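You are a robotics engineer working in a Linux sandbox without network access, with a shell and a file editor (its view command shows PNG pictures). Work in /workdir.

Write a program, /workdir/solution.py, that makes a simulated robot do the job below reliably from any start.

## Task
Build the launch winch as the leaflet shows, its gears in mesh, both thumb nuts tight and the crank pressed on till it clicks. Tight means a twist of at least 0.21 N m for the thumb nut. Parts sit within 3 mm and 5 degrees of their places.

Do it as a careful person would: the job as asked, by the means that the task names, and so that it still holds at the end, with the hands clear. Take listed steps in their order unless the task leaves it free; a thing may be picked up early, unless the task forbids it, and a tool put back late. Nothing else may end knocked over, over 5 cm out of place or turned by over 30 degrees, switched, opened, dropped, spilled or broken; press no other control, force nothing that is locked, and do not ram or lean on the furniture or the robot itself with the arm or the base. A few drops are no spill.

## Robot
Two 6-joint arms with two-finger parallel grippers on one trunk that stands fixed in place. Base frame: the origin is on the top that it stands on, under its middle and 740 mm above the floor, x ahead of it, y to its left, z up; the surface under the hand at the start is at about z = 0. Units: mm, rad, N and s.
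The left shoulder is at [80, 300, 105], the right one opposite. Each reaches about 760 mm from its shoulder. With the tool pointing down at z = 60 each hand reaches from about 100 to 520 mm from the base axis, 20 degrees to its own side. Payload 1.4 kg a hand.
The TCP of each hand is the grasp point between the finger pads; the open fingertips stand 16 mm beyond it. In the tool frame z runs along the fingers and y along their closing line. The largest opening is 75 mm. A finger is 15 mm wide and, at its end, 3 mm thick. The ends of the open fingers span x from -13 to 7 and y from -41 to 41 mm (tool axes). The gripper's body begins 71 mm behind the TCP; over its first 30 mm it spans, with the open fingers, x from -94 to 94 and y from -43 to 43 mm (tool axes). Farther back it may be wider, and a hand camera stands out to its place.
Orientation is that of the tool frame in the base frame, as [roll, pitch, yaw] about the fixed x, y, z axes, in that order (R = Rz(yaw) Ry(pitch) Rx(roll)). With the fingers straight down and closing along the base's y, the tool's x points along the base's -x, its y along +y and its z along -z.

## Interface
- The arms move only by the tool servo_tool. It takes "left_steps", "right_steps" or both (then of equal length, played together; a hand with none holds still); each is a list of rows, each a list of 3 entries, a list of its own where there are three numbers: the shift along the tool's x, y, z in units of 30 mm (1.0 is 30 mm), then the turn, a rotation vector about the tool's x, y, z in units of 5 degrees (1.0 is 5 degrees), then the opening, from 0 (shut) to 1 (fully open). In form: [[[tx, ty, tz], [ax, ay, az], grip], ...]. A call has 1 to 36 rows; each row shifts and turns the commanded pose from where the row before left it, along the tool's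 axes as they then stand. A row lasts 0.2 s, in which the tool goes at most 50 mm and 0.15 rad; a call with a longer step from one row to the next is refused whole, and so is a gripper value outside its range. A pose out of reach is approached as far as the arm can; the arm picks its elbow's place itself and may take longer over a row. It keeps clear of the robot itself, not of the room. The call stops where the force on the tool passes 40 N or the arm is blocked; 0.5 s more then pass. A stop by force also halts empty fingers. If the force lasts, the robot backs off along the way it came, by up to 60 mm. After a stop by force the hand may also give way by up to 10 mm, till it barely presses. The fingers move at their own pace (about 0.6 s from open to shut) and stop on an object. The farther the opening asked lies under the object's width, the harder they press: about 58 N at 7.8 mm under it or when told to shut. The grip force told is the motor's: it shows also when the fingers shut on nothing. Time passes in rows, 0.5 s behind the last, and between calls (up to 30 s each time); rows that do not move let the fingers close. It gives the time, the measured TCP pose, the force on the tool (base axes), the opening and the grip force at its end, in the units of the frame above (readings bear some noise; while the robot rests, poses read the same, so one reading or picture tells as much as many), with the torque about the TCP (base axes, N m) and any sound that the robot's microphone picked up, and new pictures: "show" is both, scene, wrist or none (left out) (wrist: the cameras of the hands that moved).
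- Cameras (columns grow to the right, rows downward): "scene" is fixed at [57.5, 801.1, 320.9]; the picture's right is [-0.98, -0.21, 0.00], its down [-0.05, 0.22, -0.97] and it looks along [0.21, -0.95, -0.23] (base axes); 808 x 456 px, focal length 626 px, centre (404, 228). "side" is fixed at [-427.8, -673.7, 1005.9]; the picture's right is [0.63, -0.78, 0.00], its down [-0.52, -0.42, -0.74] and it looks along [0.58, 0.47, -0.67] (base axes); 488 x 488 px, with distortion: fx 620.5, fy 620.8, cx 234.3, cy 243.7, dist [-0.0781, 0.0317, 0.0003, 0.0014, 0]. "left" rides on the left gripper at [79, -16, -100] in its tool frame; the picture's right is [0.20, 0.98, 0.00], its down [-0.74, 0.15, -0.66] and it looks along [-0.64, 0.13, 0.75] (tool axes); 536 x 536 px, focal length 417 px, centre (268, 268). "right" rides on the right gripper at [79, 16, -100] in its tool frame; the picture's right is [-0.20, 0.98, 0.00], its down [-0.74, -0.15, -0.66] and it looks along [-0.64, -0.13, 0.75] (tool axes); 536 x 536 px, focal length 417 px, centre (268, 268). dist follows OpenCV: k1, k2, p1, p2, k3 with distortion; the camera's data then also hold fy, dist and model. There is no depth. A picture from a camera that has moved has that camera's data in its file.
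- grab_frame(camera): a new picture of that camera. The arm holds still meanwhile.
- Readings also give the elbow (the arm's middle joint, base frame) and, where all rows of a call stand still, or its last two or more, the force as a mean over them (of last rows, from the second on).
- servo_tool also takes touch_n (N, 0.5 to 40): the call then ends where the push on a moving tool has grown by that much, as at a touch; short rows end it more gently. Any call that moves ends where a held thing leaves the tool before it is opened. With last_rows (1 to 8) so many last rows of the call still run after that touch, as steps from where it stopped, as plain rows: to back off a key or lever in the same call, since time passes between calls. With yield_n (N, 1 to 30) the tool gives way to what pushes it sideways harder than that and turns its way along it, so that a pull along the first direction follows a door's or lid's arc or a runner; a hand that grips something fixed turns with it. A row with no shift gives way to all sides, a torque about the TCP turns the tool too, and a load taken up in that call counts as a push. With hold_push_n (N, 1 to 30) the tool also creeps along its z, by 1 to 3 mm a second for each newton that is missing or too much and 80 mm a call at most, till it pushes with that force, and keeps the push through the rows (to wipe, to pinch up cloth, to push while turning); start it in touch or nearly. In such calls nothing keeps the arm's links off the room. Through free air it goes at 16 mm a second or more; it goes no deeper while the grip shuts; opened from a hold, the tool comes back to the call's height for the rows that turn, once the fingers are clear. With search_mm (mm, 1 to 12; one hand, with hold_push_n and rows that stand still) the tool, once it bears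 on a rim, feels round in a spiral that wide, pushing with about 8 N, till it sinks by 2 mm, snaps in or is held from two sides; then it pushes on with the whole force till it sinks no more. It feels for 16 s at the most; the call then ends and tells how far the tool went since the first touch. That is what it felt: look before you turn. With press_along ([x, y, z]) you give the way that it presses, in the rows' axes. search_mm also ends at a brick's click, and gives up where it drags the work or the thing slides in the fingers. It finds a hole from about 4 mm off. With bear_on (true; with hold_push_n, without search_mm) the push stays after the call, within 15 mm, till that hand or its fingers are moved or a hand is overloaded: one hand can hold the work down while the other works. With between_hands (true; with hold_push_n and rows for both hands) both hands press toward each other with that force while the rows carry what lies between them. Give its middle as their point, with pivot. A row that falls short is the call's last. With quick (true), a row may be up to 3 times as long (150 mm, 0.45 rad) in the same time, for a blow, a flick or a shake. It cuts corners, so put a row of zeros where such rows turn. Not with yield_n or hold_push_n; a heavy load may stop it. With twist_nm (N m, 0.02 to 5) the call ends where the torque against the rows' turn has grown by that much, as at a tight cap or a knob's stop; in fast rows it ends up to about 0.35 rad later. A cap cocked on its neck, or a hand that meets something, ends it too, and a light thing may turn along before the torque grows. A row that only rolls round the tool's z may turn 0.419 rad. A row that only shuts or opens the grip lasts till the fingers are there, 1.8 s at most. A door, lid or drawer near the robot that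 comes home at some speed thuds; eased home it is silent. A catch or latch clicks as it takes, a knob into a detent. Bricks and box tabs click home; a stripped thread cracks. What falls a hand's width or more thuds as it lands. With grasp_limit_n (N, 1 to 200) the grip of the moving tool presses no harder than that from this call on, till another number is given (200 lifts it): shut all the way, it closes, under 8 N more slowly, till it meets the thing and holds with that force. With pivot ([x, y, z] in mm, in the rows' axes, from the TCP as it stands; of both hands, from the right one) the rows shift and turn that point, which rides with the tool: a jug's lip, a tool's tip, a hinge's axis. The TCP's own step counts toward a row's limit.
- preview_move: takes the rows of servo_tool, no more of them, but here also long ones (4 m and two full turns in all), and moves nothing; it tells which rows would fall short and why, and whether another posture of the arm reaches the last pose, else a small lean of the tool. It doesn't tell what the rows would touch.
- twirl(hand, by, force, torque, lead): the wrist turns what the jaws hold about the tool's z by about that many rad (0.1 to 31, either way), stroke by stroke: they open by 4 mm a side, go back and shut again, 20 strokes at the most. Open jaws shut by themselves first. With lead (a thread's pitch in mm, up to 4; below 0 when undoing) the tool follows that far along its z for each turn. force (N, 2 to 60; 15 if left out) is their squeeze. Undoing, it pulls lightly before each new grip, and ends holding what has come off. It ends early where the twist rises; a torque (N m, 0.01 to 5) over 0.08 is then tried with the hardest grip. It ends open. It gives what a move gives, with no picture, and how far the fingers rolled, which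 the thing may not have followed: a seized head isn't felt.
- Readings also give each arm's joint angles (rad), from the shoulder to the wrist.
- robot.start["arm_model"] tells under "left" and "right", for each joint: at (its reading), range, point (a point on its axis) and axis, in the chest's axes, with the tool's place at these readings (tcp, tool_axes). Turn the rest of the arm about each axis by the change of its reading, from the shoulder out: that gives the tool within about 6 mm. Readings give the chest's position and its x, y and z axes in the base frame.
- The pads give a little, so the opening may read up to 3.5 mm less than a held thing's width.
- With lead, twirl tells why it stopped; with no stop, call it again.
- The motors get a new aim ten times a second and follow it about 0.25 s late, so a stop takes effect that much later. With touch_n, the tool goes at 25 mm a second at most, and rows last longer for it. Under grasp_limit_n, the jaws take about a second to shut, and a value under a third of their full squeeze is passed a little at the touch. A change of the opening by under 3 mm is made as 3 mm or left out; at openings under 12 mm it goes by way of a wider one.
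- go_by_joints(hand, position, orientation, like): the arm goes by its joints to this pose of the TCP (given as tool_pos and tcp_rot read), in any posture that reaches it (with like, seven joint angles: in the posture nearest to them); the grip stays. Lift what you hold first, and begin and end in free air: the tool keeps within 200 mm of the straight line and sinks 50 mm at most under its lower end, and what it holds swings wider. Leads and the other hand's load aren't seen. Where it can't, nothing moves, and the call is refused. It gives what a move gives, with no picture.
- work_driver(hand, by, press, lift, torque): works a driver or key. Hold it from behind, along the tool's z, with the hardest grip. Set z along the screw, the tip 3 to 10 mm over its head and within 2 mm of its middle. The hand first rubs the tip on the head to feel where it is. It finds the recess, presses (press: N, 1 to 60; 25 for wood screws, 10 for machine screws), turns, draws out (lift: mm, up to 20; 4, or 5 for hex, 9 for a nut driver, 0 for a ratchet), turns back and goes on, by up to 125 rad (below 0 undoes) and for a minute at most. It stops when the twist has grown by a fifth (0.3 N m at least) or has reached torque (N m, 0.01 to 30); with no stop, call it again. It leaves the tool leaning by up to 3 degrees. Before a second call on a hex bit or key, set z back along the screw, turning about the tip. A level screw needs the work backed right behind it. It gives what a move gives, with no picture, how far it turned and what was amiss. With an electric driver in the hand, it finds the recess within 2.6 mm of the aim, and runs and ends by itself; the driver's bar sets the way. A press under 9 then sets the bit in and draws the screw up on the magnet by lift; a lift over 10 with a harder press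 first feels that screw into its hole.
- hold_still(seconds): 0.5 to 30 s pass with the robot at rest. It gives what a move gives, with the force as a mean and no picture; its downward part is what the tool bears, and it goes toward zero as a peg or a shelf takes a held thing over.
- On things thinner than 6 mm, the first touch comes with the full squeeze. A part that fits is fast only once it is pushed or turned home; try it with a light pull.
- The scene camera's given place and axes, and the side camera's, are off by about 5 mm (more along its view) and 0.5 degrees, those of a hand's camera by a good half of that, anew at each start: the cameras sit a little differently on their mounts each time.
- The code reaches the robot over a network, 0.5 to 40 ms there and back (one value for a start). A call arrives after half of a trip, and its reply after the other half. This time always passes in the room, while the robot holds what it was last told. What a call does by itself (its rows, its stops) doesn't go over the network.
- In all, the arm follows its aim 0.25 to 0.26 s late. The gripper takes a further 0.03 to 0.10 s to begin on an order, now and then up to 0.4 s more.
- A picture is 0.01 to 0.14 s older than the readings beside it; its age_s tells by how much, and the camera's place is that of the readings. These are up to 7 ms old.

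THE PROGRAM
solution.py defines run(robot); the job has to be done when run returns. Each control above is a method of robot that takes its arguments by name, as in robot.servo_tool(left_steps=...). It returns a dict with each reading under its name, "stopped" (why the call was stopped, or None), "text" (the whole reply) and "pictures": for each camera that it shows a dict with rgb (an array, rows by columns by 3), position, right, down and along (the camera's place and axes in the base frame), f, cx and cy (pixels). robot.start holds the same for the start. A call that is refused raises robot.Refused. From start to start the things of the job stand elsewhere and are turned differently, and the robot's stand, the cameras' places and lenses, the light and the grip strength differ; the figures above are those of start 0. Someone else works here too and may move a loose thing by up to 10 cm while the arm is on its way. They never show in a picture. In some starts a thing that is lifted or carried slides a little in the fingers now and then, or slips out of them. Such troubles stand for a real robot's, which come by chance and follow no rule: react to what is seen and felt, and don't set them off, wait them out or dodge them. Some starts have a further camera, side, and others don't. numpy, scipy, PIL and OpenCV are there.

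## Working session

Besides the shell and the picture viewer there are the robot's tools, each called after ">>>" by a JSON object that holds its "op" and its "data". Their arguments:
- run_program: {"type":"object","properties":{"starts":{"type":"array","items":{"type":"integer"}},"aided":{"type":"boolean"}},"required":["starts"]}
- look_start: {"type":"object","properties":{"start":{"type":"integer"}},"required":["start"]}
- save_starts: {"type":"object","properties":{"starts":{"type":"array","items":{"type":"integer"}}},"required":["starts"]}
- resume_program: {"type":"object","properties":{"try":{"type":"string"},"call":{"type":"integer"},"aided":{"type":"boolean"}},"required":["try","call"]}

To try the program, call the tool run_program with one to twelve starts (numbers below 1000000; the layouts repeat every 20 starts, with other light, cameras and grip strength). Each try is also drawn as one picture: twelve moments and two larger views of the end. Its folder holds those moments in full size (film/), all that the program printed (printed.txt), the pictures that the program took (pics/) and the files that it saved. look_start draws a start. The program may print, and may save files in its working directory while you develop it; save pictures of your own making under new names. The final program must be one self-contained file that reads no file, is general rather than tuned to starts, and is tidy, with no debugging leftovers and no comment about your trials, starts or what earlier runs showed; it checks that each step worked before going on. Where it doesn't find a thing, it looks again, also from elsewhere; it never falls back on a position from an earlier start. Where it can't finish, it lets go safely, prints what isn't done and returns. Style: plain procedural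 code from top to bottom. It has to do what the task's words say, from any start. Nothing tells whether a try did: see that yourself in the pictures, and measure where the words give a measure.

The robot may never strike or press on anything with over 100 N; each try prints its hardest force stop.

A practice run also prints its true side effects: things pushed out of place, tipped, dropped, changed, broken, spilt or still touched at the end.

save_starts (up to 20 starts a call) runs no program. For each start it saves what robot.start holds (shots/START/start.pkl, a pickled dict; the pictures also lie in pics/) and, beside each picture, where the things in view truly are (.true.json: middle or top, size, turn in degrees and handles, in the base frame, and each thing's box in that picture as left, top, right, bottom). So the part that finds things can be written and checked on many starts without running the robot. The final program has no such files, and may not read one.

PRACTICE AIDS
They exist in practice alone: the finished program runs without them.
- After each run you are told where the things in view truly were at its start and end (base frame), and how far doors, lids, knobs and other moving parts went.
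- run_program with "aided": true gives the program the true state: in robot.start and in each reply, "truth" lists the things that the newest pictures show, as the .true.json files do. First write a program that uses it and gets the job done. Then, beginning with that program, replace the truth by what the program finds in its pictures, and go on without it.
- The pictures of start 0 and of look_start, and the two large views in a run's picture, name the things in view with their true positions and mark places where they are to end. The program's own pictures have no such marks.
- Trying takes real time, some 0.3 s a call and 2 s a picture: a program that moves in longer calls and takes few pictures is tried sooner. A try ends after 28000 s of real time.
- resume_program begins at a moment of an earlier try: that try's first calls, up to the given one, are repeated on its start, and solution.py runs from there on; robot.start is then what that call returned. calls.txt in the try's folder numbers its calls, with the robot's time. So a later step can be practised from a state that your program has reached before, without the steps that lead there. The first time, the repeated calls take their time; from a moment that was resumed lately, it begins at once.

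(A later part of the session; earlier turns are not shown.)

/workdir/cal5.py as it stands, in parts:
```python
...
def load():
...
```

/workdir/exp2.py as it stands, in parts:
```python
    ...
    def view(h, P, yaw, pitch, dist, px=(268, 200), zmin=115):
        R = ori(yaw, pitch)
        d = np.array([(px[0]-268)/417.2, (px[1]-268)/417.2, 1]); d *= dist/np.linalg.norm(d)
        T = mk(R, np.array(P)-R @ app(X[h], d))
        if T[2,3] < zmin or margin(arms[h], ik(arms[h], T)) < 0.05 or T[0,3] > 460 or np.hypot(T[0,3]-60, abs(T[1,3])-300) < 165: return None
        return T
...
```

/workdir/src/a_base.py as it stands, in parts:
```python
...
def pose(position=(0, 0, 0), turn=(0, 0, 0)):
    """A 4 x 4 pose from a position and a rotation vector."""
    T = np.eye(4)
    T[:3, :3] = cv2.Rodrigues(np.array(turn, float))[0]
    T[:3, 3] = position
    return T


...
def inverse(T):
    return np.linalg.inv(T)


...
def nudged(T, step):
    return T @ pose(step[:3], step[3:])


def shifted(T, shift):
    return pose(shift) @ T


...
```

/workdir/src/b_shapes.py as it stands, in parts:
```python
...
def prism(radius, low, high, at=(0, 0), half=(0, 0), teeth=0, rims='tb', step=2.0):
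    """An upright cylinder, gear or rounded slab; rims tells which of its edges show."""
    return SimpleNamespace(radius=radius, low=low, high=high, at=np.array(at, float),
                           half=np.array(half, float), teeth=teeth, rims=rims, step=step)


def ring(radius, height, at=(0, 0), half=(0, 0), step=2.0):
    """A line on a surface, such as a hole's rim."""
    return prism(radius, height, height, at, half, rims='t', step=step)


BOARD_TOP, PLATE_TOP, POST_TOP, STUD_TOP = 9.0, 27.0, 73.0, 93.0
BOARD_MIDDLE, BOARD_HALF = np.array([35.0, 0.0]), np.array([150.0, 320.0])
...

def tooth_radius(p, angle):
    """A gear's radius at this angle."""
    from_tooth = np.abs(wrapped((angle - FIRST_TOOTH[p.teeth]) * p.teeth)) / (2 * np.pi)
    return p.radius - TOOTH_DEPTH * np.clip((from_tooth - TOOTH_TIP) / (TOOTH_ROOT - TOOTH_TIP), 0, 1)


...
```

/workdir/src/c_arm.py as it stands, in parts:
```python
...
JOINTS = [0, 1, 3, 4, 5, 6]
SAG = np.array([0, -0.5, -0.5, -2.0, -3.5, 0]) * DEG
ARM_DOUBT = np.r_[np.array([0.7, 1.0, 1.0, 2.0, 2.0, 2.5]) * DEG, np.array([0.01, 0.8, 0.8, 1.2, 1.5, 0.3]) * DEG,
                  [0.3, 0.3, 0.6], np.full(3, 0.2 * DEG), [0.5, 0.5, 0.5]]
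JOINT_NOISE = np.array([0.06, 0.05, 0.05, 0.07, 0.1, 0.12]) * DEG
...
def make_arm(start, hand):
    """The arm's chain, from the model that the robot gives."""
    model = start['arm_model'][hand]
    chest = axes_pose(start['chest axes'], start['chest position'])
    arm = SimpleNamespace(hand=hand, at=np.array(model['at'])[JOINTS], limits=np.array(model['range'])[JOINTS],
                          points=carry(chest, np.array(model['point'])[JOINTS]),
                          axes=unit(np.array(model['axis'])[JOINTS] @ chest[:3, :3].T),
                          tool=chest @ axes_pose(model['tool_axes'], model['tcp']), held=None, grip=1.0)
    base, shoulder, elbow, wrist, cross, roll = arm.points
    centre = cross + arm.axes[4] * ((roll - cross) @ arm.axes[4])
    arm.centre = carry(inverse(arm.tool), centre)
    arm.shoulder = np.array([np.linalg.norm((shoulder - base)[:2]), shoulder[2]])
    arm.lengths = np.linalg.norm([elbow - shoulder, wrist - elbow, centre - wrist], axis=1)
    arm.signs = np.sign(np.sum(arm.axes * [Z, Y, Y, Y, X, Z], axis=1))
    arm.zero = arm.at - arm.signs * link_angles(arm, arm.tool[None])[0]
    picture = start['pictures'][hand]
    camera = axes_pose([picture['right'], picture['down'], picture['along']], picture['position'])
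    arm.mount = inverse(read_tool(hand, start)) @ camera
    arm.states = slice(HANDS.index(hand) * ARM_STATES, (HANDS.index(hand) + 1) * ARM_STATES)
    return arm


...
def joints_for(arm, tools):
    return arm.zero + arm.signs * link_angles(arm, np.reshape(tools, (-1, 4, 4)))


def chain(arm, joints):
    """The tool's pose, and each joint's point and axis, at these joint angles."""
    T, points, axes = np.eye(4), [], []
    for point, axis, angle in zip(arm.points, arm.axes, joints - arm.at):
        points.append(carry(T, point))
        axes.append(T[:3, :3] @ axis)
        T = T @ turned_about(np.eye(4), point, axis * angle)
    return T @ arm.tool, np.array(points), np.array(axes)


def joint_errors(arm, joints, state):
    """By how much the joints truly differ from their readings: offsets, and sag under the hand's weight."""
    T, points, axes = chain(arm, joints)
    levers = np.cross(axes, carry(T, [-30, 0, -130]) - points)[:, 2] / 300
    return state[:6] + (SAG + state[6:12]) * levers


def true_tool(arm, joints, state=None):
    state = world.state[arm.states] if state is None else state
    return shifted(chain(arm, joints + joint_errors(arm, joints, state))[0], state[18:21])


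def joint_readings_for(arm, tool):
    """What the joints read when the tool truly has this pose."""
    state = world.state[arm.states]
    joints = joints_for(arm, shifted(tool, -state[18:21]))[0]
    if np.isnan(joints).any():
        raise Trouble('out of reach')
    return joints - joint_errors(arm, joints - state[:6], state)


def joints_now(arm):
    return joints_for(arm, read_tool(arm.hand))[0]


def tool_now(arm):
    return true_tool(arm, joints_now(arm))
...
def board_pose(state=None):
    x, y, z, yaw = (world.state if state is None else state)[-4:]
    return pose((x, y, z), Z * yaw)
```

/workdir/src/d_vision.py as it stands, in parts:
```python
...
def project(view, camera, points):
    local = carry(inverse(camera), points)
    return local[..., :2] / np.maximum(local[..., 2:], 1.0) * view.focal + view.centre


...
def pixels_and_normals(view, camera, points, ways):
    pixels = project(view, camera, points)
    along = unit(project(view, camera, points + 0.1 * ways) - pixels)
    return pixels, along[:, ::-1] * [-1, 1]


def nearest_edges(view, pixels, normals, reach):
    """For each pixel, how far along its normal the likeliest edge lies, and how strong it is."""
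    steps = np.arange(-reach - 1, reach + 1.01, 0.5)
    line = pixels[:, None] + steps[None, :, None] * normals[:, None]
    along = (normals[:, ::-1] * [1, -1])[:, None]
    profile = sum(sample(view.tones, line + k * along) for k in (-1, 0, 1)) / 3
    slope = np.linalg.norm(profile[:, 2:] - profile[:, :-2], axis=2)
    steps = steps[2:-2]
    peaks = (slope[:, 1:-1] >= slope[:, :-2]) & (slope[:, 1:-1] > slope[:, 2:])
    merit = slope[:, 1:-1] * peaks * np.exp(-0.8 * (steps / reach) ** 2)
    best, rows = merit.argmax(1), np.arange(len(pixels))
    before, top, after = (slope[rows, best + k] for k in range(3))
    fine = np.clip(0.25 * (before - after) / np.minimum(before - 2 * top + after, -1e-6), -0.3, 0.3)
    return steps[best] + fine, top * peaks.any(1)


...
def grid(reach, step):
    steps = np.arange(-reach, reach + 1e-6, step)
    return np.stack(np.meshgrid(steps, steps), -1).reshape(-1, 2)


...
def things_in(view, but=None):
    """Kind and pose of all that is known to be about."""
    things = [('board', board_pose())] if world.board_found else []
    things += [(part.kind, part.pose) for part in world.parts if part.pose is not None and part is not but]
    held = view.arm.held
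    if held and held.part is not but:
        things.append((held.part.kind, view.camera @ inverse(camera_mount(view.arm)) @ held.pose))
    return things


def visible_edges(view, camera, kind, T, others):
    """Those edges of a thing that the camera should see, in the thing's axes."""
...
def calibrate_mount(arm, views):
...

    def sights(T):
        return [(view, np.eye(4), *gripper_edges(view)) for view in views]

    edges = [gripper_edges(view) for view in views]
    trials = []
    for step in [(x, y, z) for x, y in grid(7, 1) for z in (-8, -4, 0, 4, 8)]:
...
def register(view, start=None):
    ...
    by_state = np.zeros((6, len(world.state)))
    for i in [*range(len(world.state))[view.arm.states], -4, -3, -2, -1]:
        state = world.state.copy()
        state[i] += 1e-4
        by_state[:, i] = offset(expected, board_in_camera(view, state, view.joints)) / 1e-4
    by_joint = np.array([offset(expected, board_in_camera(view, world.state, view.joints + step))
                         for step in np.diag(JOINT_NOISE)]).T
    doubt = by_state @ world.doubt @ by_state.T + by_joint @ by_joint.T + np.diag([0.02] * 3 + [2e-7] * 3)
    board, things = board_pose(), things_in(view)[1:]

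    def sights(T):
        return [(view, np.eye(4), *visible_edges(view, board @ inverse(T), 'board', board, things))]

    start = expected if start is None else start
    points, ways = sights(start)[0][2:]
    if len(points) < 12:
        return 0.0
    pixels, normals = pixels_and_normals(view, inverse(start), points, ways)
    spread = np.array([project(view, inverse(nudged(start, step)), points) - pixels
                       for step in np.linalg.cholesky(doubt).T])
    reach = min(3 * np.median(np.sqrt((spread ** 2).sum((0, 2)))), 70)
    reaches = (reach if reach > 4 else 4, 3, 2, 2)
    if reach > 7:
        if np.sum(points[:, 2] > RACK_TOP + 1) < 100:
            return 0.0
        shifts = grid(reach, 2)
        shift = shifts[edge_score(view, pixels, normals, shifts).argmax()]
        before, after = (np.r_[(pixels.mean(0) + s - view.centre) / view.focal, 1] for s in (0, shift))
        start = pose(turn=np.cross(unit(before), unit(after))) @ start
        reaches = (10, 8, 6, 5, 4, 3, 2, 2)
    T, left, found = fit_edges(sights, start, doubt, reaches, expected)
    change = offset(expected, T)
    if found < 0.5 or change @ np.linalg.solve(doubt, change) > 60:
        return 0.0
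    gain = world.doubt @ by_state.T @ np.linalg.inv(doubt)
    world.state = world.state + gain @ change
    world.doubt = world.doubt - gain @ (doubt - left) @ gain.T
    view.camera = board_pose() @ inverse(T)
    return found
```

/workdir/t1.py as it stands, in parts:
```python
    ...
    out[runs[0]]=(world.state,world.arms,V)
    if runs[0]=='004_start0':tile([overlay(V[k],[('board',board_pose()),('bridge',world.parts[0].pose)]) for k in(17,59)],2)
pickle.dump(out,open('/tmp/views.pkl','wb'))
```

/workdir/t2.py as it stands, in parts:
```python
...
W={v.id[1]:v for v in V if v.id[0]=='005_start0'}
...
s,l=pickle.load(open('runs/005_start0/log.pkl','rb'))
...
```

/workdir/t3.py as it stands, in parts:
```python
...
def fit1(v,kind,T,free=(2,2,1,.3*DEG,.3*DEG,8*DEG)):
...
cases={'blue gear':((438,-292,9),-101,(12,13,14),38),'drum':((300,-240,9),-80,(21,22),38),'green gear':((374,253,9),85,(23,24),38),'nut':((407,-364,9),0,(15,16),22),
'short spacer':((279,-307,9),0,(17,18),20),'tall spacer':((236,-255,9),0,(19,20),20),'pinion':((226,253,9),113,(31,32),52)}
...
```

View /workdir/v/b.png

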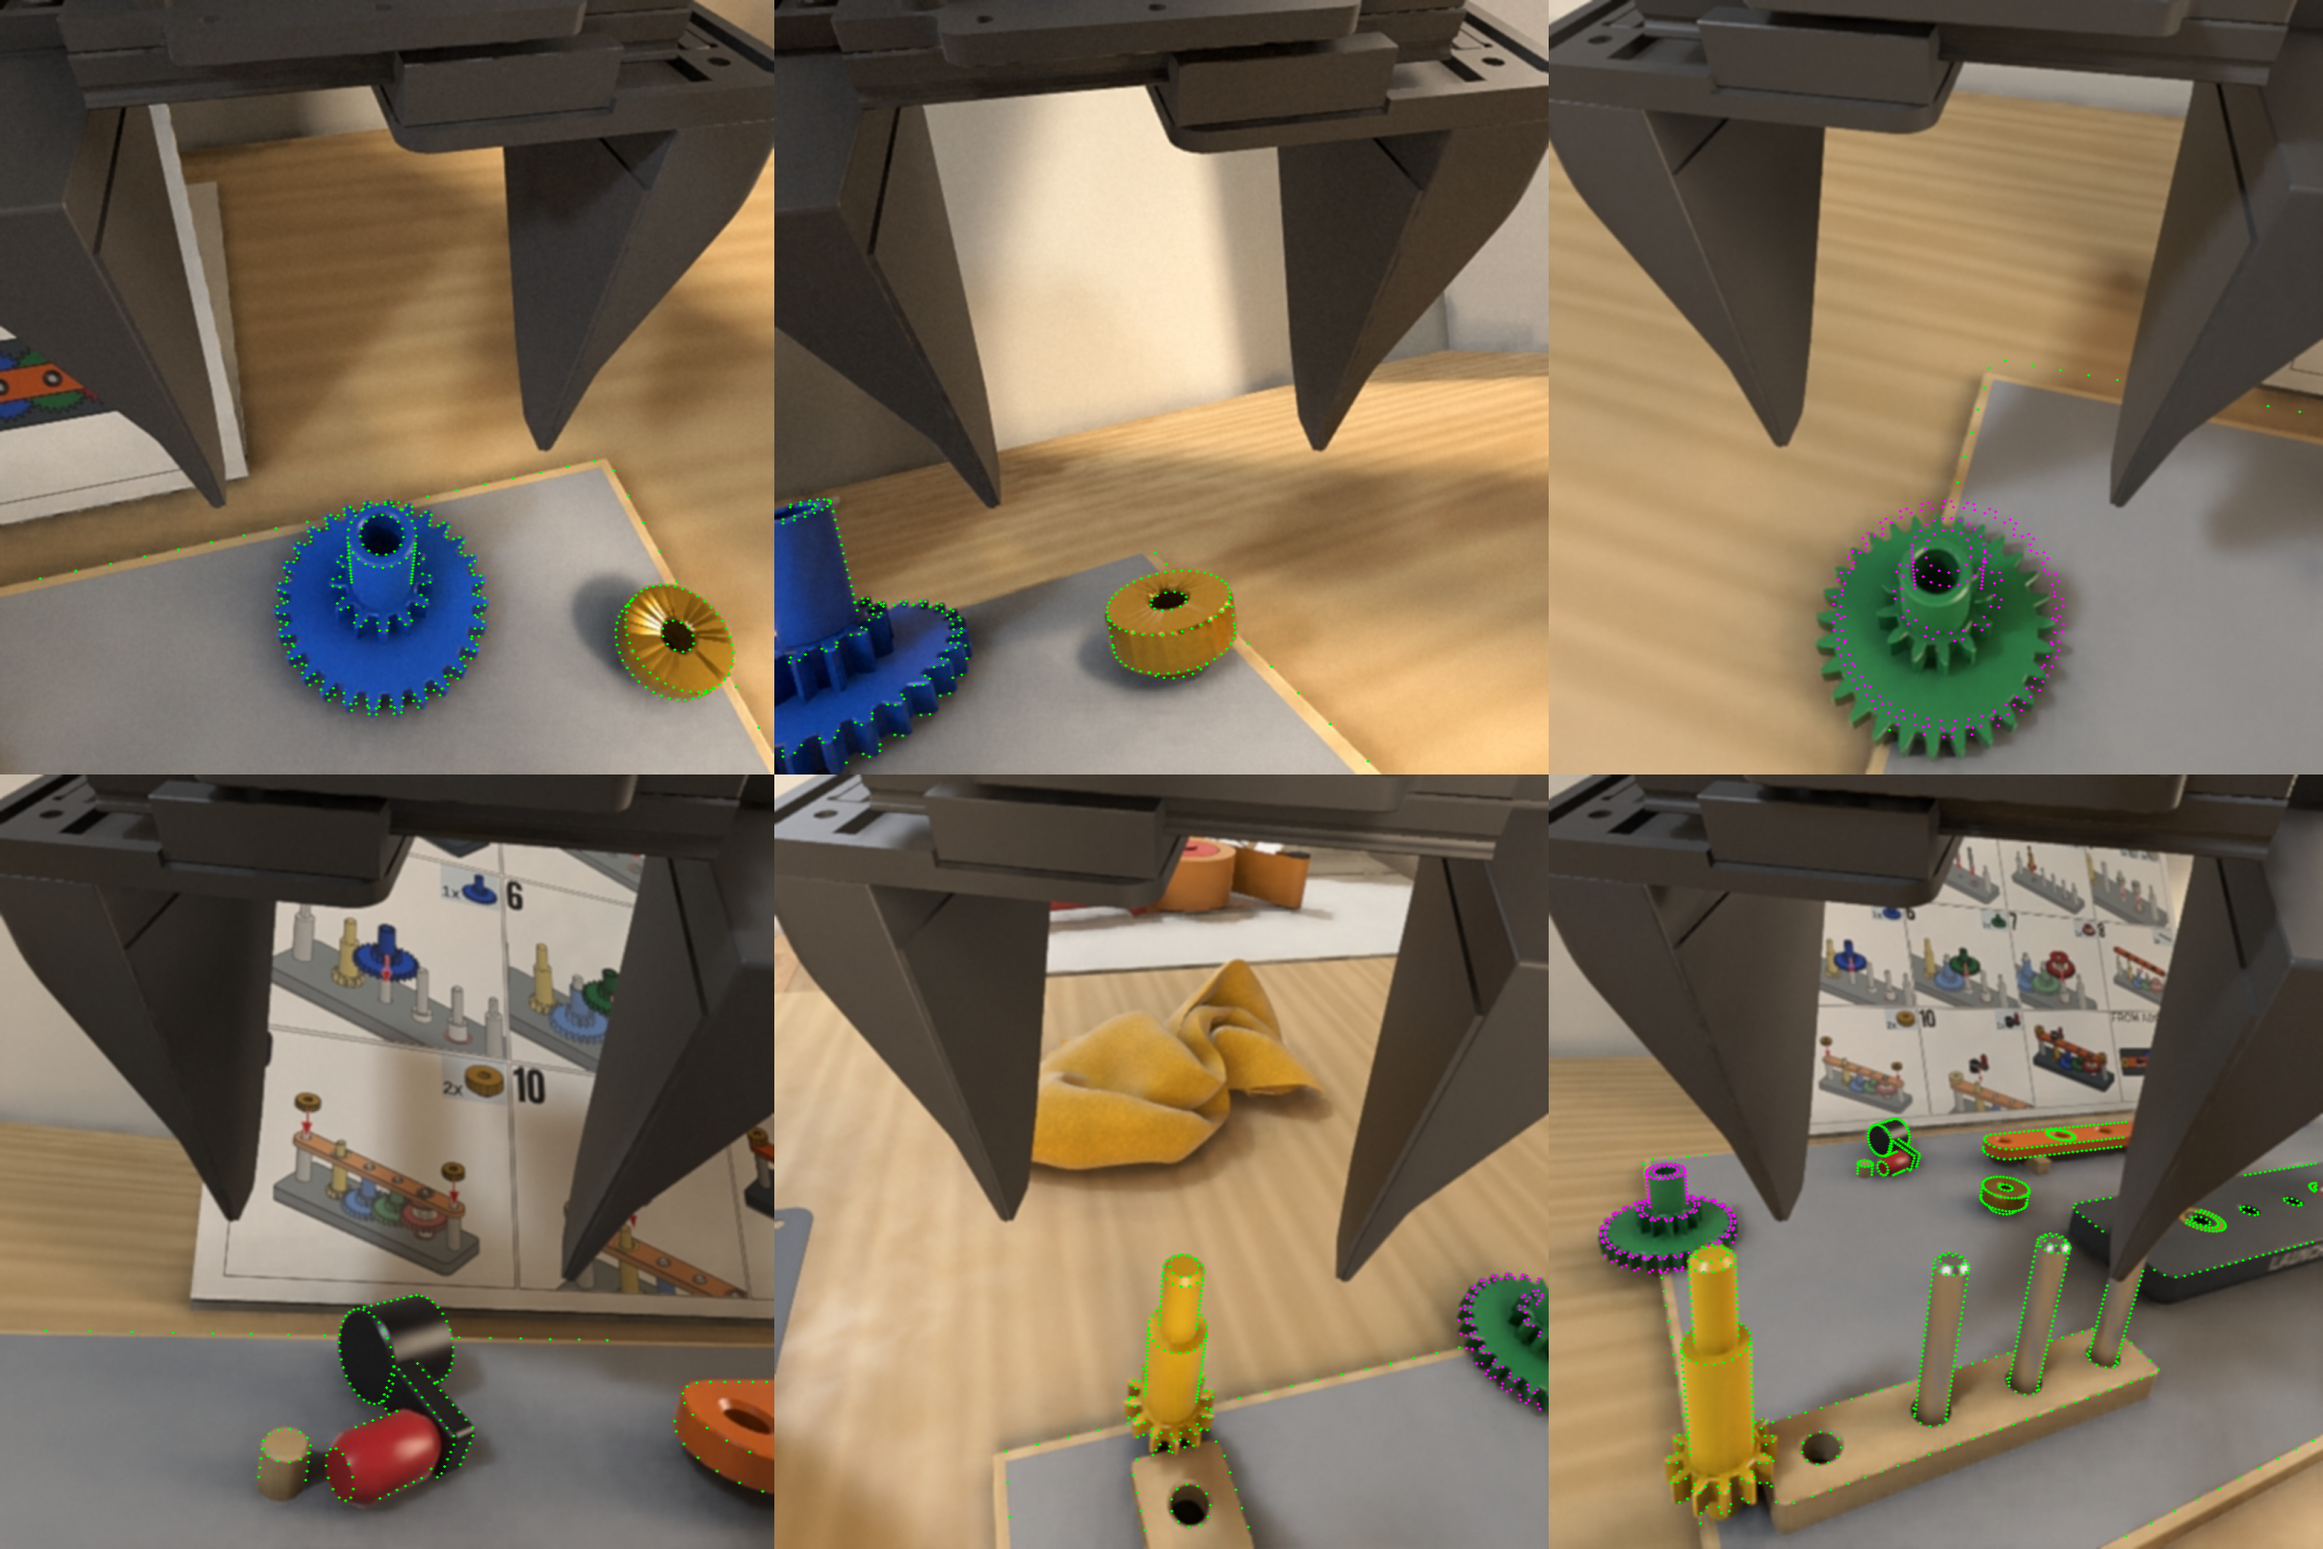

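```bash
cd /workdir && export OMP_NUM_THREADS=1 && python3 - <<'E'
s=open('src/b_shapes.py').read()
a=s.index("BOARD_TOP, PLATE_TOP");b=s.index("def tooth_radius")
s=s[:a]+'''BOARD_TOP, PLATE_TOP, POST_TOP, STUD_TOP = 8.6, 26.6, 72.6, 92.6
BOARD_MIDDLE, BOARD_HALF = np.array([35.0, 0.0]), np.array([150.0, 320.0])
HOLES, HOLE_DEPTH = (57.0, 17.0, -23.0, -63.0), 15.0
POSTS = (105.0, -105.0)
RACK, RACK_TOP = [(-60.0, y) for y in (178.0, 214.0, 250.0, 286.0)], 21.5
BRIDGE_REST = (123.0, 0.0, 18.6)
PEG = (130.0, 200.0)
KNOB = 23.5
TOOTH_DEPTH, TOOTH_TIP, TOOTH_ROOT = 4.05, 0.093, 0.334
FIRST_TOOTH = {12: 0.0, 28: np.pi / 28}
WHEEL, SMALL_WHEEL = prism(30, 0.8, 7.6, teeth=28), prism(14.1, 7.6, 17.2, teeth=12, rims='t')

SHAPES = {
    'mat': [ring(0.1, BOARD_TOP, BOARD_MIDDLE, BOARD_HALF - 4.1, step=8)],
    'board': [prism(1, 0, BOARD_TOP - 0.5, BOARD_MIDDLE, BOARD_HALF - 1, rims=''),
              prism(8.3, BOARD_TOP, PLATE_TOP - 0.3, half=(27.7, 111.7), rims='t', step=5),
              *[ring(radius, PLATE_TOP + 0.3, (0, HOLES[0])) for radius in (8.7, 12.2)],
              *[ring(radius, PLATE_TOP + 0.3, (0, HOLES[3])) for radius in (10.0, 12.9)],
              *[ring(4.8, PLATE_TOP - 0.7, (0, y), step=3) for y in HOLES],
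              *[prism(8, PLATE_TOP, POST_TOP, (0, y), rims='t', step=3) for y in POSTS],
              *[prism(3.9, POST_TOP, STUD_TOP - 1, (0, y), rims='') for y in POSTS],
              prism(3, BOARD_TOP, RACK_TOP - 0.2, (-60, 232), (11, 67), rims='t', step=5),
              *[ring(5.7, RACK_TOP - 0.3, at, step=3) for at in RACK],
              *[prism(0.5, BOARD_TOP, BRIDGE_REST[2], (123, y), (19.5, 4.5), rims='') for y in (85, -85)],
              prism(4.4, BOARD_TOP, 17, PEG, rims='t')],
    'axle': [prism(5, 1.7, 68.3), ring(3.5, 70), ring(3.5, 0)],
    'pinion': [prism(5, 1.7, 15, rims='b'), ring(3.5, 0), prism(14.1, 15.2, 22.6, teeth=12),
               prism(7.9, 22.6, 59.2, rims='t'), prism(5, 59.2, 82.5, rims='t'), ring(3.5, 84)],
    'short spacer': [prism(9, 0.4, 8.6), ring(5.4, 8.8), ring(5.4, 0.2)],
    'tall spacer': [prism(9, 0.4, 17.6), ring(5.4, 17.8), ring(5.4, 0.2)],
    'blue gear': [WHEEL, SMALL_WHEEL, prism(8, 17.2, 44.5, rims='t'), ring(5.05, 44.6)],
    'green gear': [WHEEL, SMALL_WHEEL, prism(8, 17.2, 35.5, rims='t'), ring(5.05, 35.6)],
    'drum': [WHEEL, prism(15.1, 7.6, 24.7, rims='b'), prism(19.1, 24.7, 26.5), ring(5.05, 26.7)],
    'bridge': [prism(13, 0.5, 7.5, half=(0, 105), step=4),
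               *[ring(5.0, 7.6, (0, y)) for y in HOLES], *[ring(4.0, 7.6, (0, y)) for y in POSTS],
               ring(9.6, 8, (0, HOLES[0])), ring(9.6, 8, (0, HOLES[3]))],
    'nut': [prism(7.6, 0.3, 5.2, rims='b'), prism(13.5, 5.2, 13.6), ring(4, 13.7)],
    'crank': [prism(10.5, 0.3, 17.7), ring(5.3, 0.1), prism(0.5, 12.4, 17.6, (19.2, 0), (9.8, 5.1)),
              prism(6.4, 21.5, 35.5, (KNOB, 0), rims=''), prism(4.4, 17.6, 39, (KNOB, 0), rims='t', step=2.5)],
}


'''+s[b:]
open('src/b_shapes.py','w').write(s)
E
python3 - <<'E'
import cv2,numpy as np,glob
ims=[]
for k in range(20):
    row=[cv2.resize(cv2.imread(glob.glob(f'shots/{k}/pics/*{c}.png')[0])[::-1,::-1],(250,250),interpolation=cv2.INTER_AREA) for c in('left','right')]
    m=np.hstack(row);cv2.putText(m,str(k),(5,20),0,.7,(0,255,255),2);ims.append(m)
cv2.imwrite('v/a.png',np.vstack([np.hstack(ims[i:i+4]) for i in range(0,20,4)]))
E
```

```text
(no output)
```

View /workdir/v/a.png

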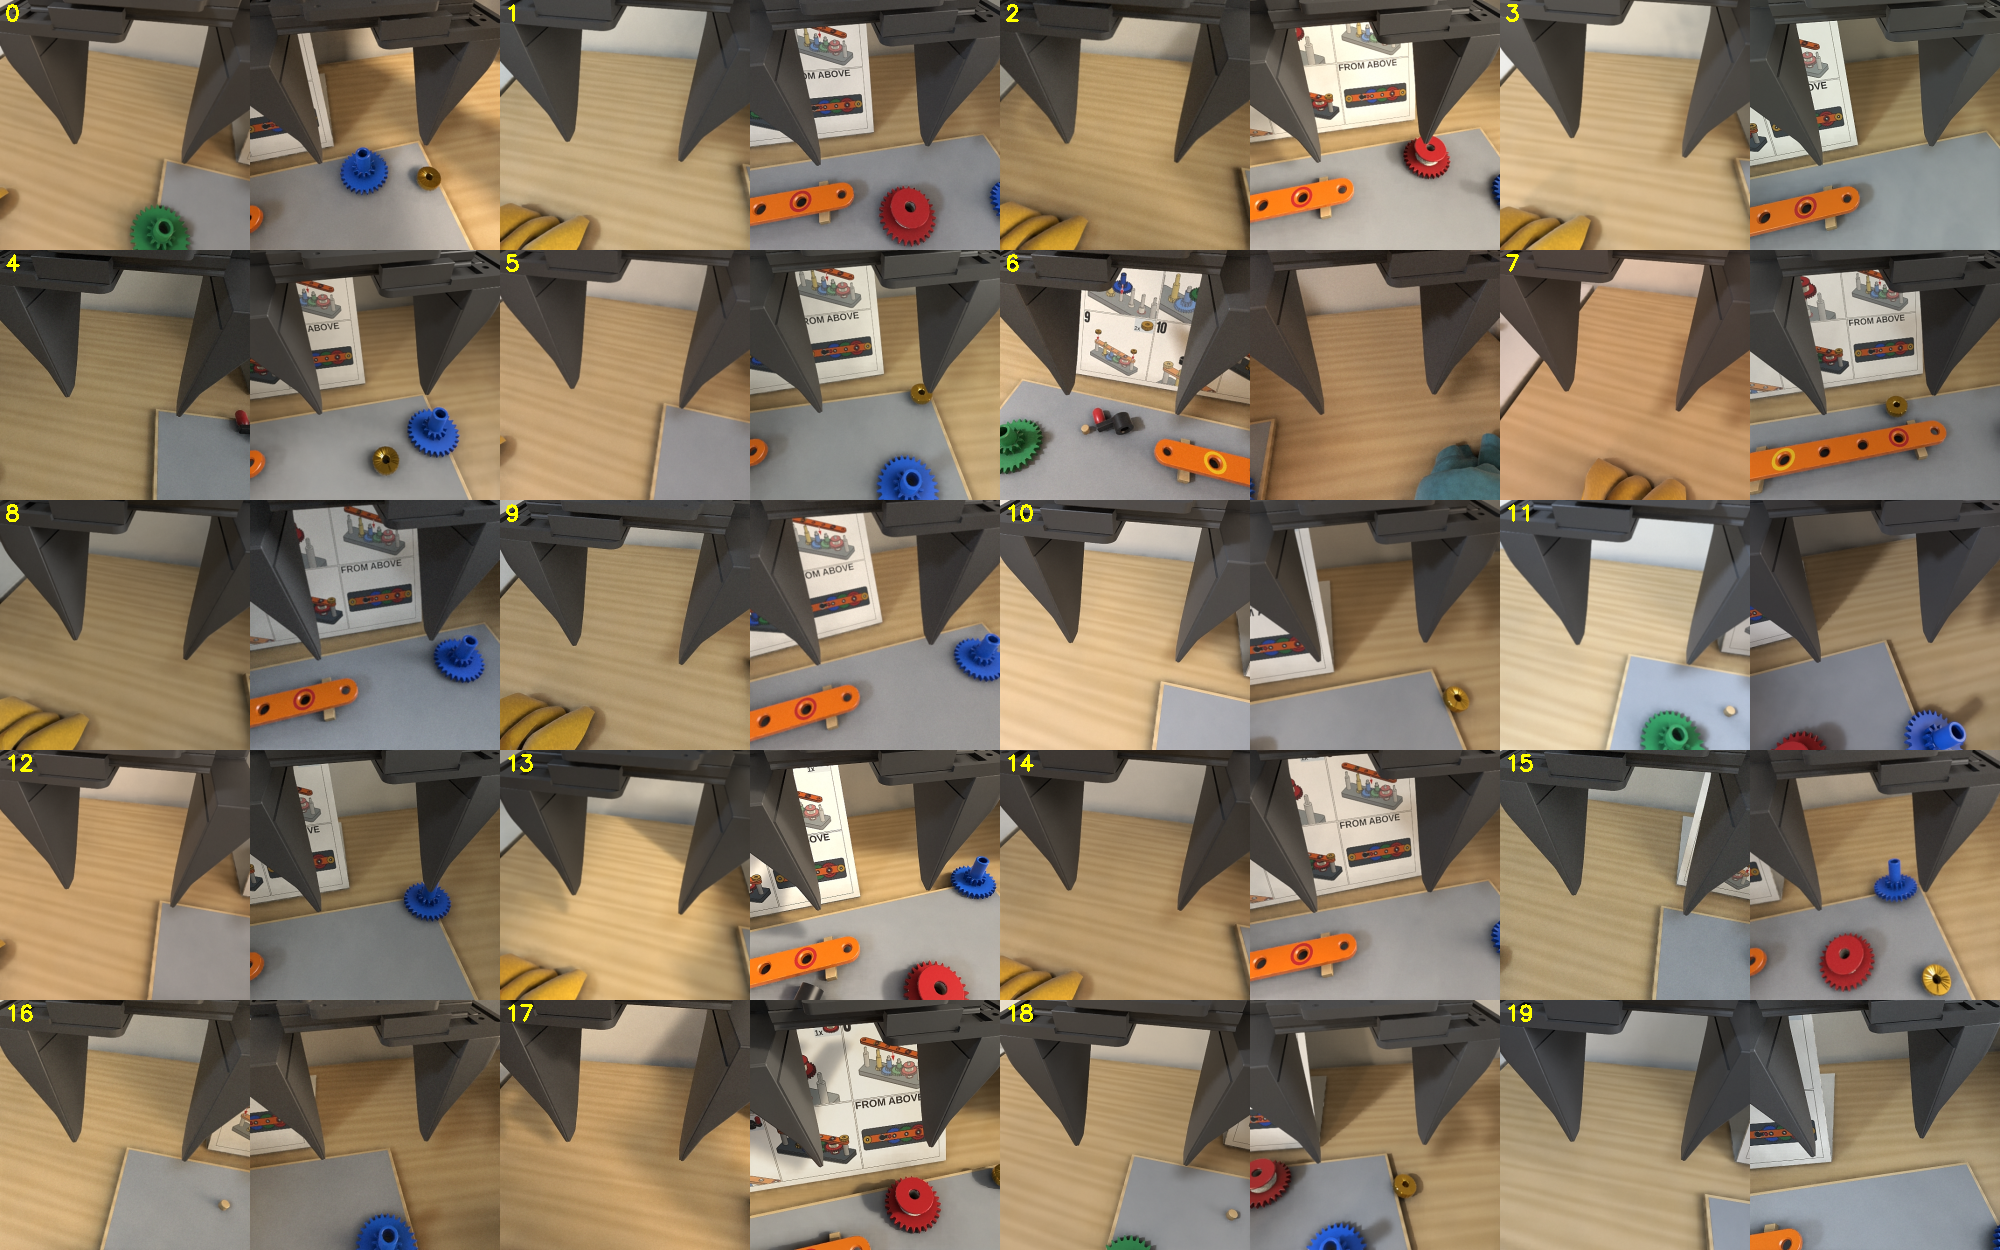

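View /workdir/runs/005_start0/film.png

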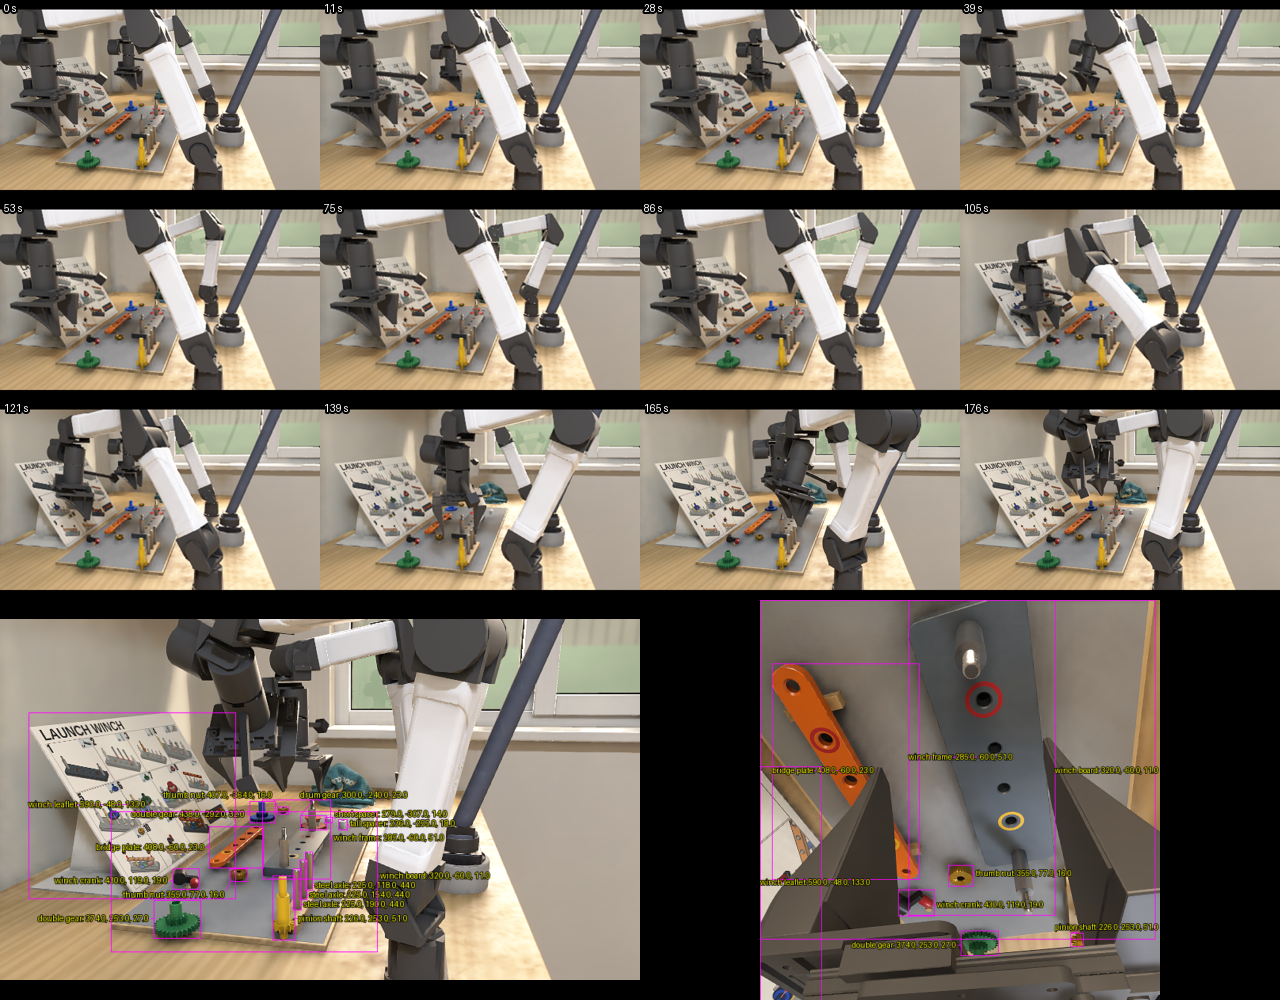

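```bash
cd /workdir && export OMP_NUM_THREADS=1 && python3 - <<'E'
import json,glob
for k in (0,1,6,7,10,11,17):
    seen={}
    for f in glob.glob(f'shots/{k}/pics/*.true.json'):
        for t in json.load(open(f))['things']: seen[t['name']]=t
    fr=seen['winch frame']['centre'];l=seen['winch leaflet']
    print(k,fr,{a:b for a,b in l.items() if a not in('box','name')},[n for n in seen if n not in('steel axle','pinion shaft','short spacer','tall spacer','double gear','drum gear','bridge plate','thumb nut','winch crank','winch frame','winch board','winch leaflet')])
E
python3 - <<'E'
s=open('/workdir/src/c_arm.py').read()
a=s.index("def chain(");b=s.index("def joints_now")
s=s[:a]+'''def chain(arm, joints):
    """The tool's pose, and each joint's point and axis, for one or many sets of joint angles."""
    T, points, axes = np.eye(4), [], []
    for i, (point, axis) in enumerate(zip(arm.points, arm.axes)):
        angle = (joints[..., i] - arm.at[i])[..., None, None]
        T = T @ (np.eye(4) + np.sin(angle) * arm.screws[i] + (1 - np.cos(angle)) * arm.screws[i] @ arm.screws[i])
        points.append(T[..., :3, :3] @ point + T[..., :3, 3])
        axes.append(T[..., :3, :3] @ axis)
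    return T @ arm.tool, np.stack(points, -2), np.stack(axes, -2)


def joint_errors(arm, joints, state):
    """By how much the joints truly differ from their readings: offsets, and sag under the hand's weight."""
    T, points, axes = chain(arm, joints)
    levers = np.cross(axes, (T @ [-30, 0, -130, 1])[..., None, :3] - points)[..., 2] / 300
    return state[:6] + (SAG + state[6:12]) * levers


def true_tool(arm, joints, state=None):
    state = world.state[arm.states] if state is None else state
    return shifted(chain(arm, joints + joint_errors(arm, joints, state))[0], state[18:21])


def readings_for(arm, tools):
    """What the joints read when the tool truly has these poses; nan where they are out of reach."""
    state = world.state[arm.states]
    joints = joints_for(arm, shifted(tools, -state[18:21]))
    return joints - joint_errors(arm, joints - state[:6], state)


def leeway(arm, joints):
    """How far the nearest joint is from the end of its range."""
    return np.nan_to_num(np.minimum(joints - arm.limits[:, 0], arm.limits[:, 1] - joints), nan=-1).min(-1)


'''+s[b:]
s=s.replace("    base, shoulder, elbow, wrist, cross, roll = arm.points\n","""    arm.screws = [np.vstack([np.c_[np.cross(np.eye(3), axis), np.cross(point, axis)], np.zeros(4)])
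                  for point, axis in zip(arm.points, arm.axes)]
    base, shoulder, elbow, wrist, cross, roll = arm.points
""")
s=s.replace("SAG = np.array([0, -0.5, -0.5, -2.0, -3.5, 0])","SAG = np.array([0, -0.5, 0.2, -1.5, -3.0, 0])").replace("[0.3, 0.3, 0.6], np.full(3, 0.2 * DEG), [0.5, 0.5, 0.5]]","[0.3, 0.3, 0.8], np.full(3, 0.2 * DEG), [1.5, 1.0, 1.0]]")
open('/workdir/src/c_arm.py','w').write(s)

s=open('/workdir/src/b_shapes.py').read()
s=s.replace("""    'mat': [ring(0.1, BOARD_TOP, BOARD_MIDDLE, BOARD_HALF - 4.1, step=8)],
    'board': [prism(1, 0, BOARD_TOP - 0.5, BOARD_MIDDLE, BOARD_HALF - 1, rims=''),
              prism(8.3,""","""    'mat': [prism(1, 0, BOARD_TOP - 0.3, BOARD_MIDDLE, BOARD_HALF - 1, rims=''),
            ring(0.1, BOARD_TOP, BOARD_MIDDLE, BOARD_HALF - 4.1, step=8)],
    'frame': [prism(8.3,""")
open('/workdir/src/b_shapes.py','w').write(s)

s=open('/workdir/src/d_vision.py').read()
s=s.replace("""    slope = np.linalg.norm(profile[:, 2:] - profile[:, :-2], axis=2)
""","""    rise = profile[:, 2:] - profile[:, :-2]
    slope = np.linalg.norm(rise, axis=2) if rise.ndim == 3 else np.maximum(rise, 0)
""")
s=s.replace("things = [('board', board_pose())] if","things = [('frame', board_pose())] if")
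s=s.replace("""    def sights(T):
        return [(view, np.eye(4), *visible_edges(view, board @ inverse(T), 'board', board, things))]
""","""    def sights(T):
        camera = board @ inverse(T)
        return [(view, np.eye(4), *visible_edges(view, camera, 'frame', board, things)),
                (warmth, np.eye(4), *visible_edges(view, camera, 'mat', board, things + [('frame', board)]))]
""")
s=s.replace("""    board, things = board_pose(), things_in(view)[1:]
""","""    board, things = board_pose(), things_in(view)[1:]
    warmth = SimpleNamespace(focal=view.focal, centre=view.centre,
                             tones=4 * np.log(view.tones[..., 0] / view.tones[..., 2]))
""")
s=s.replace("""    points, ways = sights(start)[0][2:]
    if len(points) < 12:
        return 0.0
    pixels, normals = pixels_and_normals(view, inverse(start), points, ways)
    spread = np.array([project(view, inverse(nudged(start, step)), points) - pixels
                       for step in np.linalg.cholesky(doubt).T])
    reach = min(3 * np.median(np.sqrt((spread ** 2).sum((0, 2)))), 70)
    reaches = (reach if reach > 4 else 4, 3, 2, 2)
    if reach > 7:
        if np.sum(points[:, 2] > RACK_TOP + 1) < 100:
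            return 0.0
        shifts = grid(reach, 2)
""","""    (_, _, points, ways), (_, _, border, _) = sights(start)
    every = np.vstack([points, border])
    if len(every) < 12:
        return 0.0
    spread = np.array([project(view, inverse(nudged(start, step)), every) - project(view, inverse(start), every)
                       for step in np.linalg.cholesky(doubt).T])
    reach = np.clip(3 * np.median(np.sqrt((spread ** 2).sum((0, 2)))), 4, 70)
    reaches = (reach, max(3, reach / 2), 3, 2, 2)
    if reach > 7 and len(points) > 100:
        pixels, normals = pixels_and_normals(view, inverse(start), points, ways)
        shifts = grid(reach, 2)
""")
s=s.replace("""        reaches = (10, 8, 6, 5, 4, 3, 2, 2)
""","""        reaches = (10, 8, 6, 5, 4, 3, 2, 2)
    elif reach > 20:
        return 0.0
""")
open('/workdir/src/d_vision.py','w').write(s)
E
sed -i "s/('board',board_pose())/('frame',board_pose())/" t1.py; python3 t1.py | grep -v "^(" ; python3 - <<'E'
import sys;sys.path.insert(0,'/workdir')
from t3 import *
for kind,(P,yaw,ids,half) in cases.items():
    for i in ids:
        T,f,ph=fit1(W[i],kind,pose(P,Z*yaw*DEG),free=(3,3,3,.3*DEG,.3*DEG,8*DEG));print(kind,i,T[:3,3]-P+[0,0,.4],round(f,2))
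E
```

```text
right 0.952020202020202 [-0.66  2.11 -3.84 -0.3   0.   -0.14]
left 0.9363867684478372 [ 2.71  1.04 -0.98 -0.01  0.11 -0.03]
rms [1.03 0.93 0.95 0.2  0.29 0.33] 68 113
right [ 0.37 -0.29 -0.22  0.15  0.77  2.12] [ 0.   -0.5  -0.21 -1.53 -1.33 -0.  ] [-0.07 -0.37 -0.42] [-0.11 -0.08  0.01] [ 0.78 -0.91 -0.84]
left [ 0.14 -0.19 -0.36  0.09  0.27  3.08] [ 0.   -0.57 -0.28 -1.56 -5.48  0.01] [ 0.1  -0.47 -0.01] [-0.13  0.18  0.04] [-2.62  1.87 -1.65]
rms [0.8  0.7  0.68 0.14 0.13 0.13] 68 113
right [ 0.36 -0.25 -0.37  0.23  0.75  2.13] [ 0.   -0.5  -0.28 -1.49 -0.86 -0.  ] [-0.06 -0.5  -0.35] [-0.13 -0.06 -0.  ] [ 0.79 -0.98 -0.93]
left [ 0.13 -0.13 -0.51  0.16  0.24  3.09] [ 0.   -0.57 -0.34 -1.54 -6.54  0.02] [ 0.1  -0.65 -0.05] [-0.13  0.19  0.06] [-2.53  1.95 -1.62]
right 0.9696969696969697 [-0.72 -0.96  2.44 -0.02 -0.08  0.13]
left 0.9595959595959596 [-4.42 -1.58 -4.41  0.3  -0.06  0.09]
rms [0.93 0.96 0.56 0.25 0.14 0.1 ] 71 73
right [-0.03 -1.31  0.17 -2.63 -1.08 -1.79] [ 0.   -0.75 -0.29 -1.22 -3.39  0.01] [ 0.06 -0.03 -0.28] [ 0.02 -0.12 -0.2 ] [-8.82 -0.04 -0.8 ]
left [ 0.39 -0.17 -0.15  1.09  1.73  0.48] [-0.   -0.3  -0.29 -1.53 -3.79  0.01] [ 0.09 -0.14 -0.22] [ 0.04  0.02 -0.09] [ 4.03 -1.93 -1.49]
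rms [0.64 0.57 0.46 0.11 0.13 0.09] 71 73
right [-0.09 -1.22 -0.04 -2.6  -1.08 -1.84] [ 0.   -0.71 -0.42 -1.1  -3.42  0.02] [ 0.07 -0.04 -0.31] [ 0.01 -0.12 -0.21] [-9.27  0.02 -0.98]
left [ 0.41 -0.3  -0.09  1.12  1.72  0.5 ] [-0.   -0.36 -0.27 -1.5  -4.2   0.02] [ 0.09 -0.13 -0.3 ] [ 0.05  0.03 -0.09] [ 4.37 -2.14 -1.69]
blue gear 12 [-0.22  1.25 -2.72] 0.94
blue gear 13 [-0.23  0.47 -3.31] 0.93
blue gear 14 [ 0.18  1.61 -3.29] 0.94
drum 21 [ 1.38  1.06 -2.3 ] 0.92
drum 22 [ 0.76  2.44 -1.2 ] 0.87
green gear 23 [-1.82  2.45 -4.73] 0.84
green gear 24 [ 1.09  2.43 -4.94] 0.59
nut 15 [ 0.17 -0.89 -3.42] 0.87
nut 16 [-0.7   1.24 -2.57] 0.89
short spacer 17 [-0.25 -0.01 -2.09] 0.95
short spacer 18 [ 0.42 -0.98 -1.53] 0.8
tall spacer 19 [ 0.88  1.09 -1.82] 0.97
tall spacer 20 [ 0.67 -1.64 -1.21] 0.84
pinion 31 [ 0.1  -0.9  -0.41] 0.86
pinion 32 [-1.23  4.27 -3.27] 0.81Traceback (most recent call last):
  File "<stdin>", line 6, in <module>
KeyError: 'winch leaflet'
```

```bash
cd /workdir && export OMP_NUM_THREADS=1 && python3 t1.py | grep "^(" | head -64 | cut -c1-110 | awk 'NR%2==0'; grep -l leaflet shots/*/pics/*.true.json | wc -l;  grep -h -o '"name": "winch leaflet[^}]*' shots/{0,1,6,7,10,11,17}/pics/*.true.json | cut -c1-170 | sort -u
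```

```text
('004_start0', 6) frame right 0.89 [-0.13 -0.13 -0.71] [ 0.06 -0.01 -0.18] 0.04
('004_start0', 18) frame right 0.72 [-0.37  1.28  0.74] [-0.19  0.23 -0.15] 0.04
('004_start0', 23) short spacer right 0.0 [0. 0. 0.] [-0.  0. -0.] 0.03
('004_start0', 25) double gear right 0.0 [0. 0. 0.] [-0. -0.  0.] 0.03
('004_start0', 30) drum gear right 0.87 [0.88 1.64 1.26] [-0.31  0.2   0.19] 0.04
('004_start0', 34) thumb nut right 0.0 [0. 0. 0.] [-0. -0. -0.] 0.03
('004_start0', 36) frame left 0.74 [-2.58  1.95 -2.16] [-0.46  1.92 -2.42] 0.14
('004_start0', 48) frame left 0.81 [ 0.09  0.72 -0.8 ] [0.17 0.07 0.07] 0.04
('004_start0', 60) steel axle left 0.64 [ 0.99 -0.91  1.78] [-0.27 -0.21 -0.02] 0.04
('004_start0', 63) pinion shaft left 0.0 [0. 0. 0.] [-0. -0. -0.] 0.04
('004_start0', 65) double gear left 0.0 [0. 0. 0.] [-0. -0.  0.] 0.03
('004_start0', 71) winch crank left 0.0 [0. 0. 0.] [ 0.  0. -0.] 0.03
('004_start0', 73) winch crank left 0.0 [0. 0. 0.] [-0. -0. -0.] 0.03
('005_start0', 13) blue right 0.0 [0. 0. 0.] [ 0. -0. -0.] 0.03
('005_start0', 15) nut right 0.0 [0. 0. 0.] [ 0. -0.  0.] 0.03
('005_start0', 17) short right 0.0 [0. 0. 0.] [ 0.  0. -0.] 0.03
('005_start0', 20) tall right 0.0 [0. 0. 0.] [-0.  0. -0.] 0.03
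('005_start0', 24) green left 0.0 [0. 0. 0.] [0. 0. 0.] 0.03
('005_start0', 26) crank left 0.0 [0. 0. 0.] [-0. -0.  0.] 0.03
('005_start0', 28) crank left 0.0 [0. 0. 0.] [ 0.  0. -0.] 0.03
('005_start0', 32) pinion left 0.0 [0. 0. 0.] [ 0.  0. -0.] 0.03
('005_start0', 37) other left 0.0 [0. 0. 0.] [-0. -0. -0.] 0.04
('004_start12', 0) frame right 0.87 [-2.19 10.03  2.68] [0.39 2.97 0.78] 0.11
('004_start12', 12) frame right 0.92 [ 0.58 -1.08 -0.01] [-0.02 -0.22  0.12] 0.04
('004_start12', 24) short spacer right 0.74 [1.26 0.93 1.45] [-0.46  0.03  0.05] 0.04
('004_start12', 30) drum gear right 0.96 [ 0.71 -0.6   0.09] [ 0.07 -0.2   0.06] 0.03
('004_start12', 42) frame left 0.94 [-0.87  0.27 -1.54] [0.27 0.02 0.16] 0.04
('004_start12', 54) frame left 0.76 [-1.13 -0.55 -0.37] [ 0.06 -0.14 -0.1 ] 0.04
('004_start12', 66) double gear left 0.85 [0.96 0.61 0.13] [ 0.07  0.26 -0.15] 0.03
('004_start12', 72) winch crank left 0.78 [-0.33 -0.66  0.28] [-0.05 -0.21  0.07] 0.04
16
"name": "winch leaflet", "centre": [541.0, -47.0, 133.0], "size": [420.0, 193.0, 265.0], "yaw": -91.0, "tilt": 0, "foot_top_z": [0.0, 265.0], "box": [0, 156, 30, 318]
"name": "winch leaflet", "centre": [541.0, -47.0, 133.0], "size": [420.0, 193.0, 265.0], "yaw": -91.0, "tilt": 0, "foot_top_z": [0.0, 265.0], "box": [184, 91, 415, 277]
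"name": "winch leaflet", "centre": [541.0, -47.0, 133.0], "size": [420.0, 193.0, 265.0], "yaw": -91.0, "tilt": 0, "foot_top_z": [0.0, 265.0], "box": [355, 139, 536, 476]
"name": "winch leaflet", "centre": [541.0, -47.0, 133.0], "size": [420.0, 193.0, 265.0], "yaw": -91.0, "tilt": 0, "foot_top_z": [0.0, 265.0], "box": [65, 34, 255, 221]
"name": "winch leaflet", "centre": [545.0, -186.0, 133.0], "size": [420.0, 193.0, 265.0], "yaw": -92.0, "tilt": 0, "foot_top_z": [0.0, 265.0]
"name": "winch leaflet", "centre": [545.0, -186.0, 133.0], "size": [420.0, 193.0, 265.0], "yaw": -92.0, "tilt": 0, "foot_top_z": [0.0, 265.0], "box": [116, 124, 536, 487]
"name": "winch leaflet", "centre": [545.0, -186.0, 133.0], "size": [420.0, 193.0, 265.0], "yaw": -92.0, "tilt": 0, "foot_top_z": [0.0, 265.0], "box": [212, 101, 421, 278]
"name": "winch leaflet", "centre": [545.0, -186.0, 133.0], "size": [420.0, 193.0, 265.0], "yaw": -92.0, "tilt": 0, "foot_top_z": [0.0, 265.0], "box": [287, 108, 470, 287]
```

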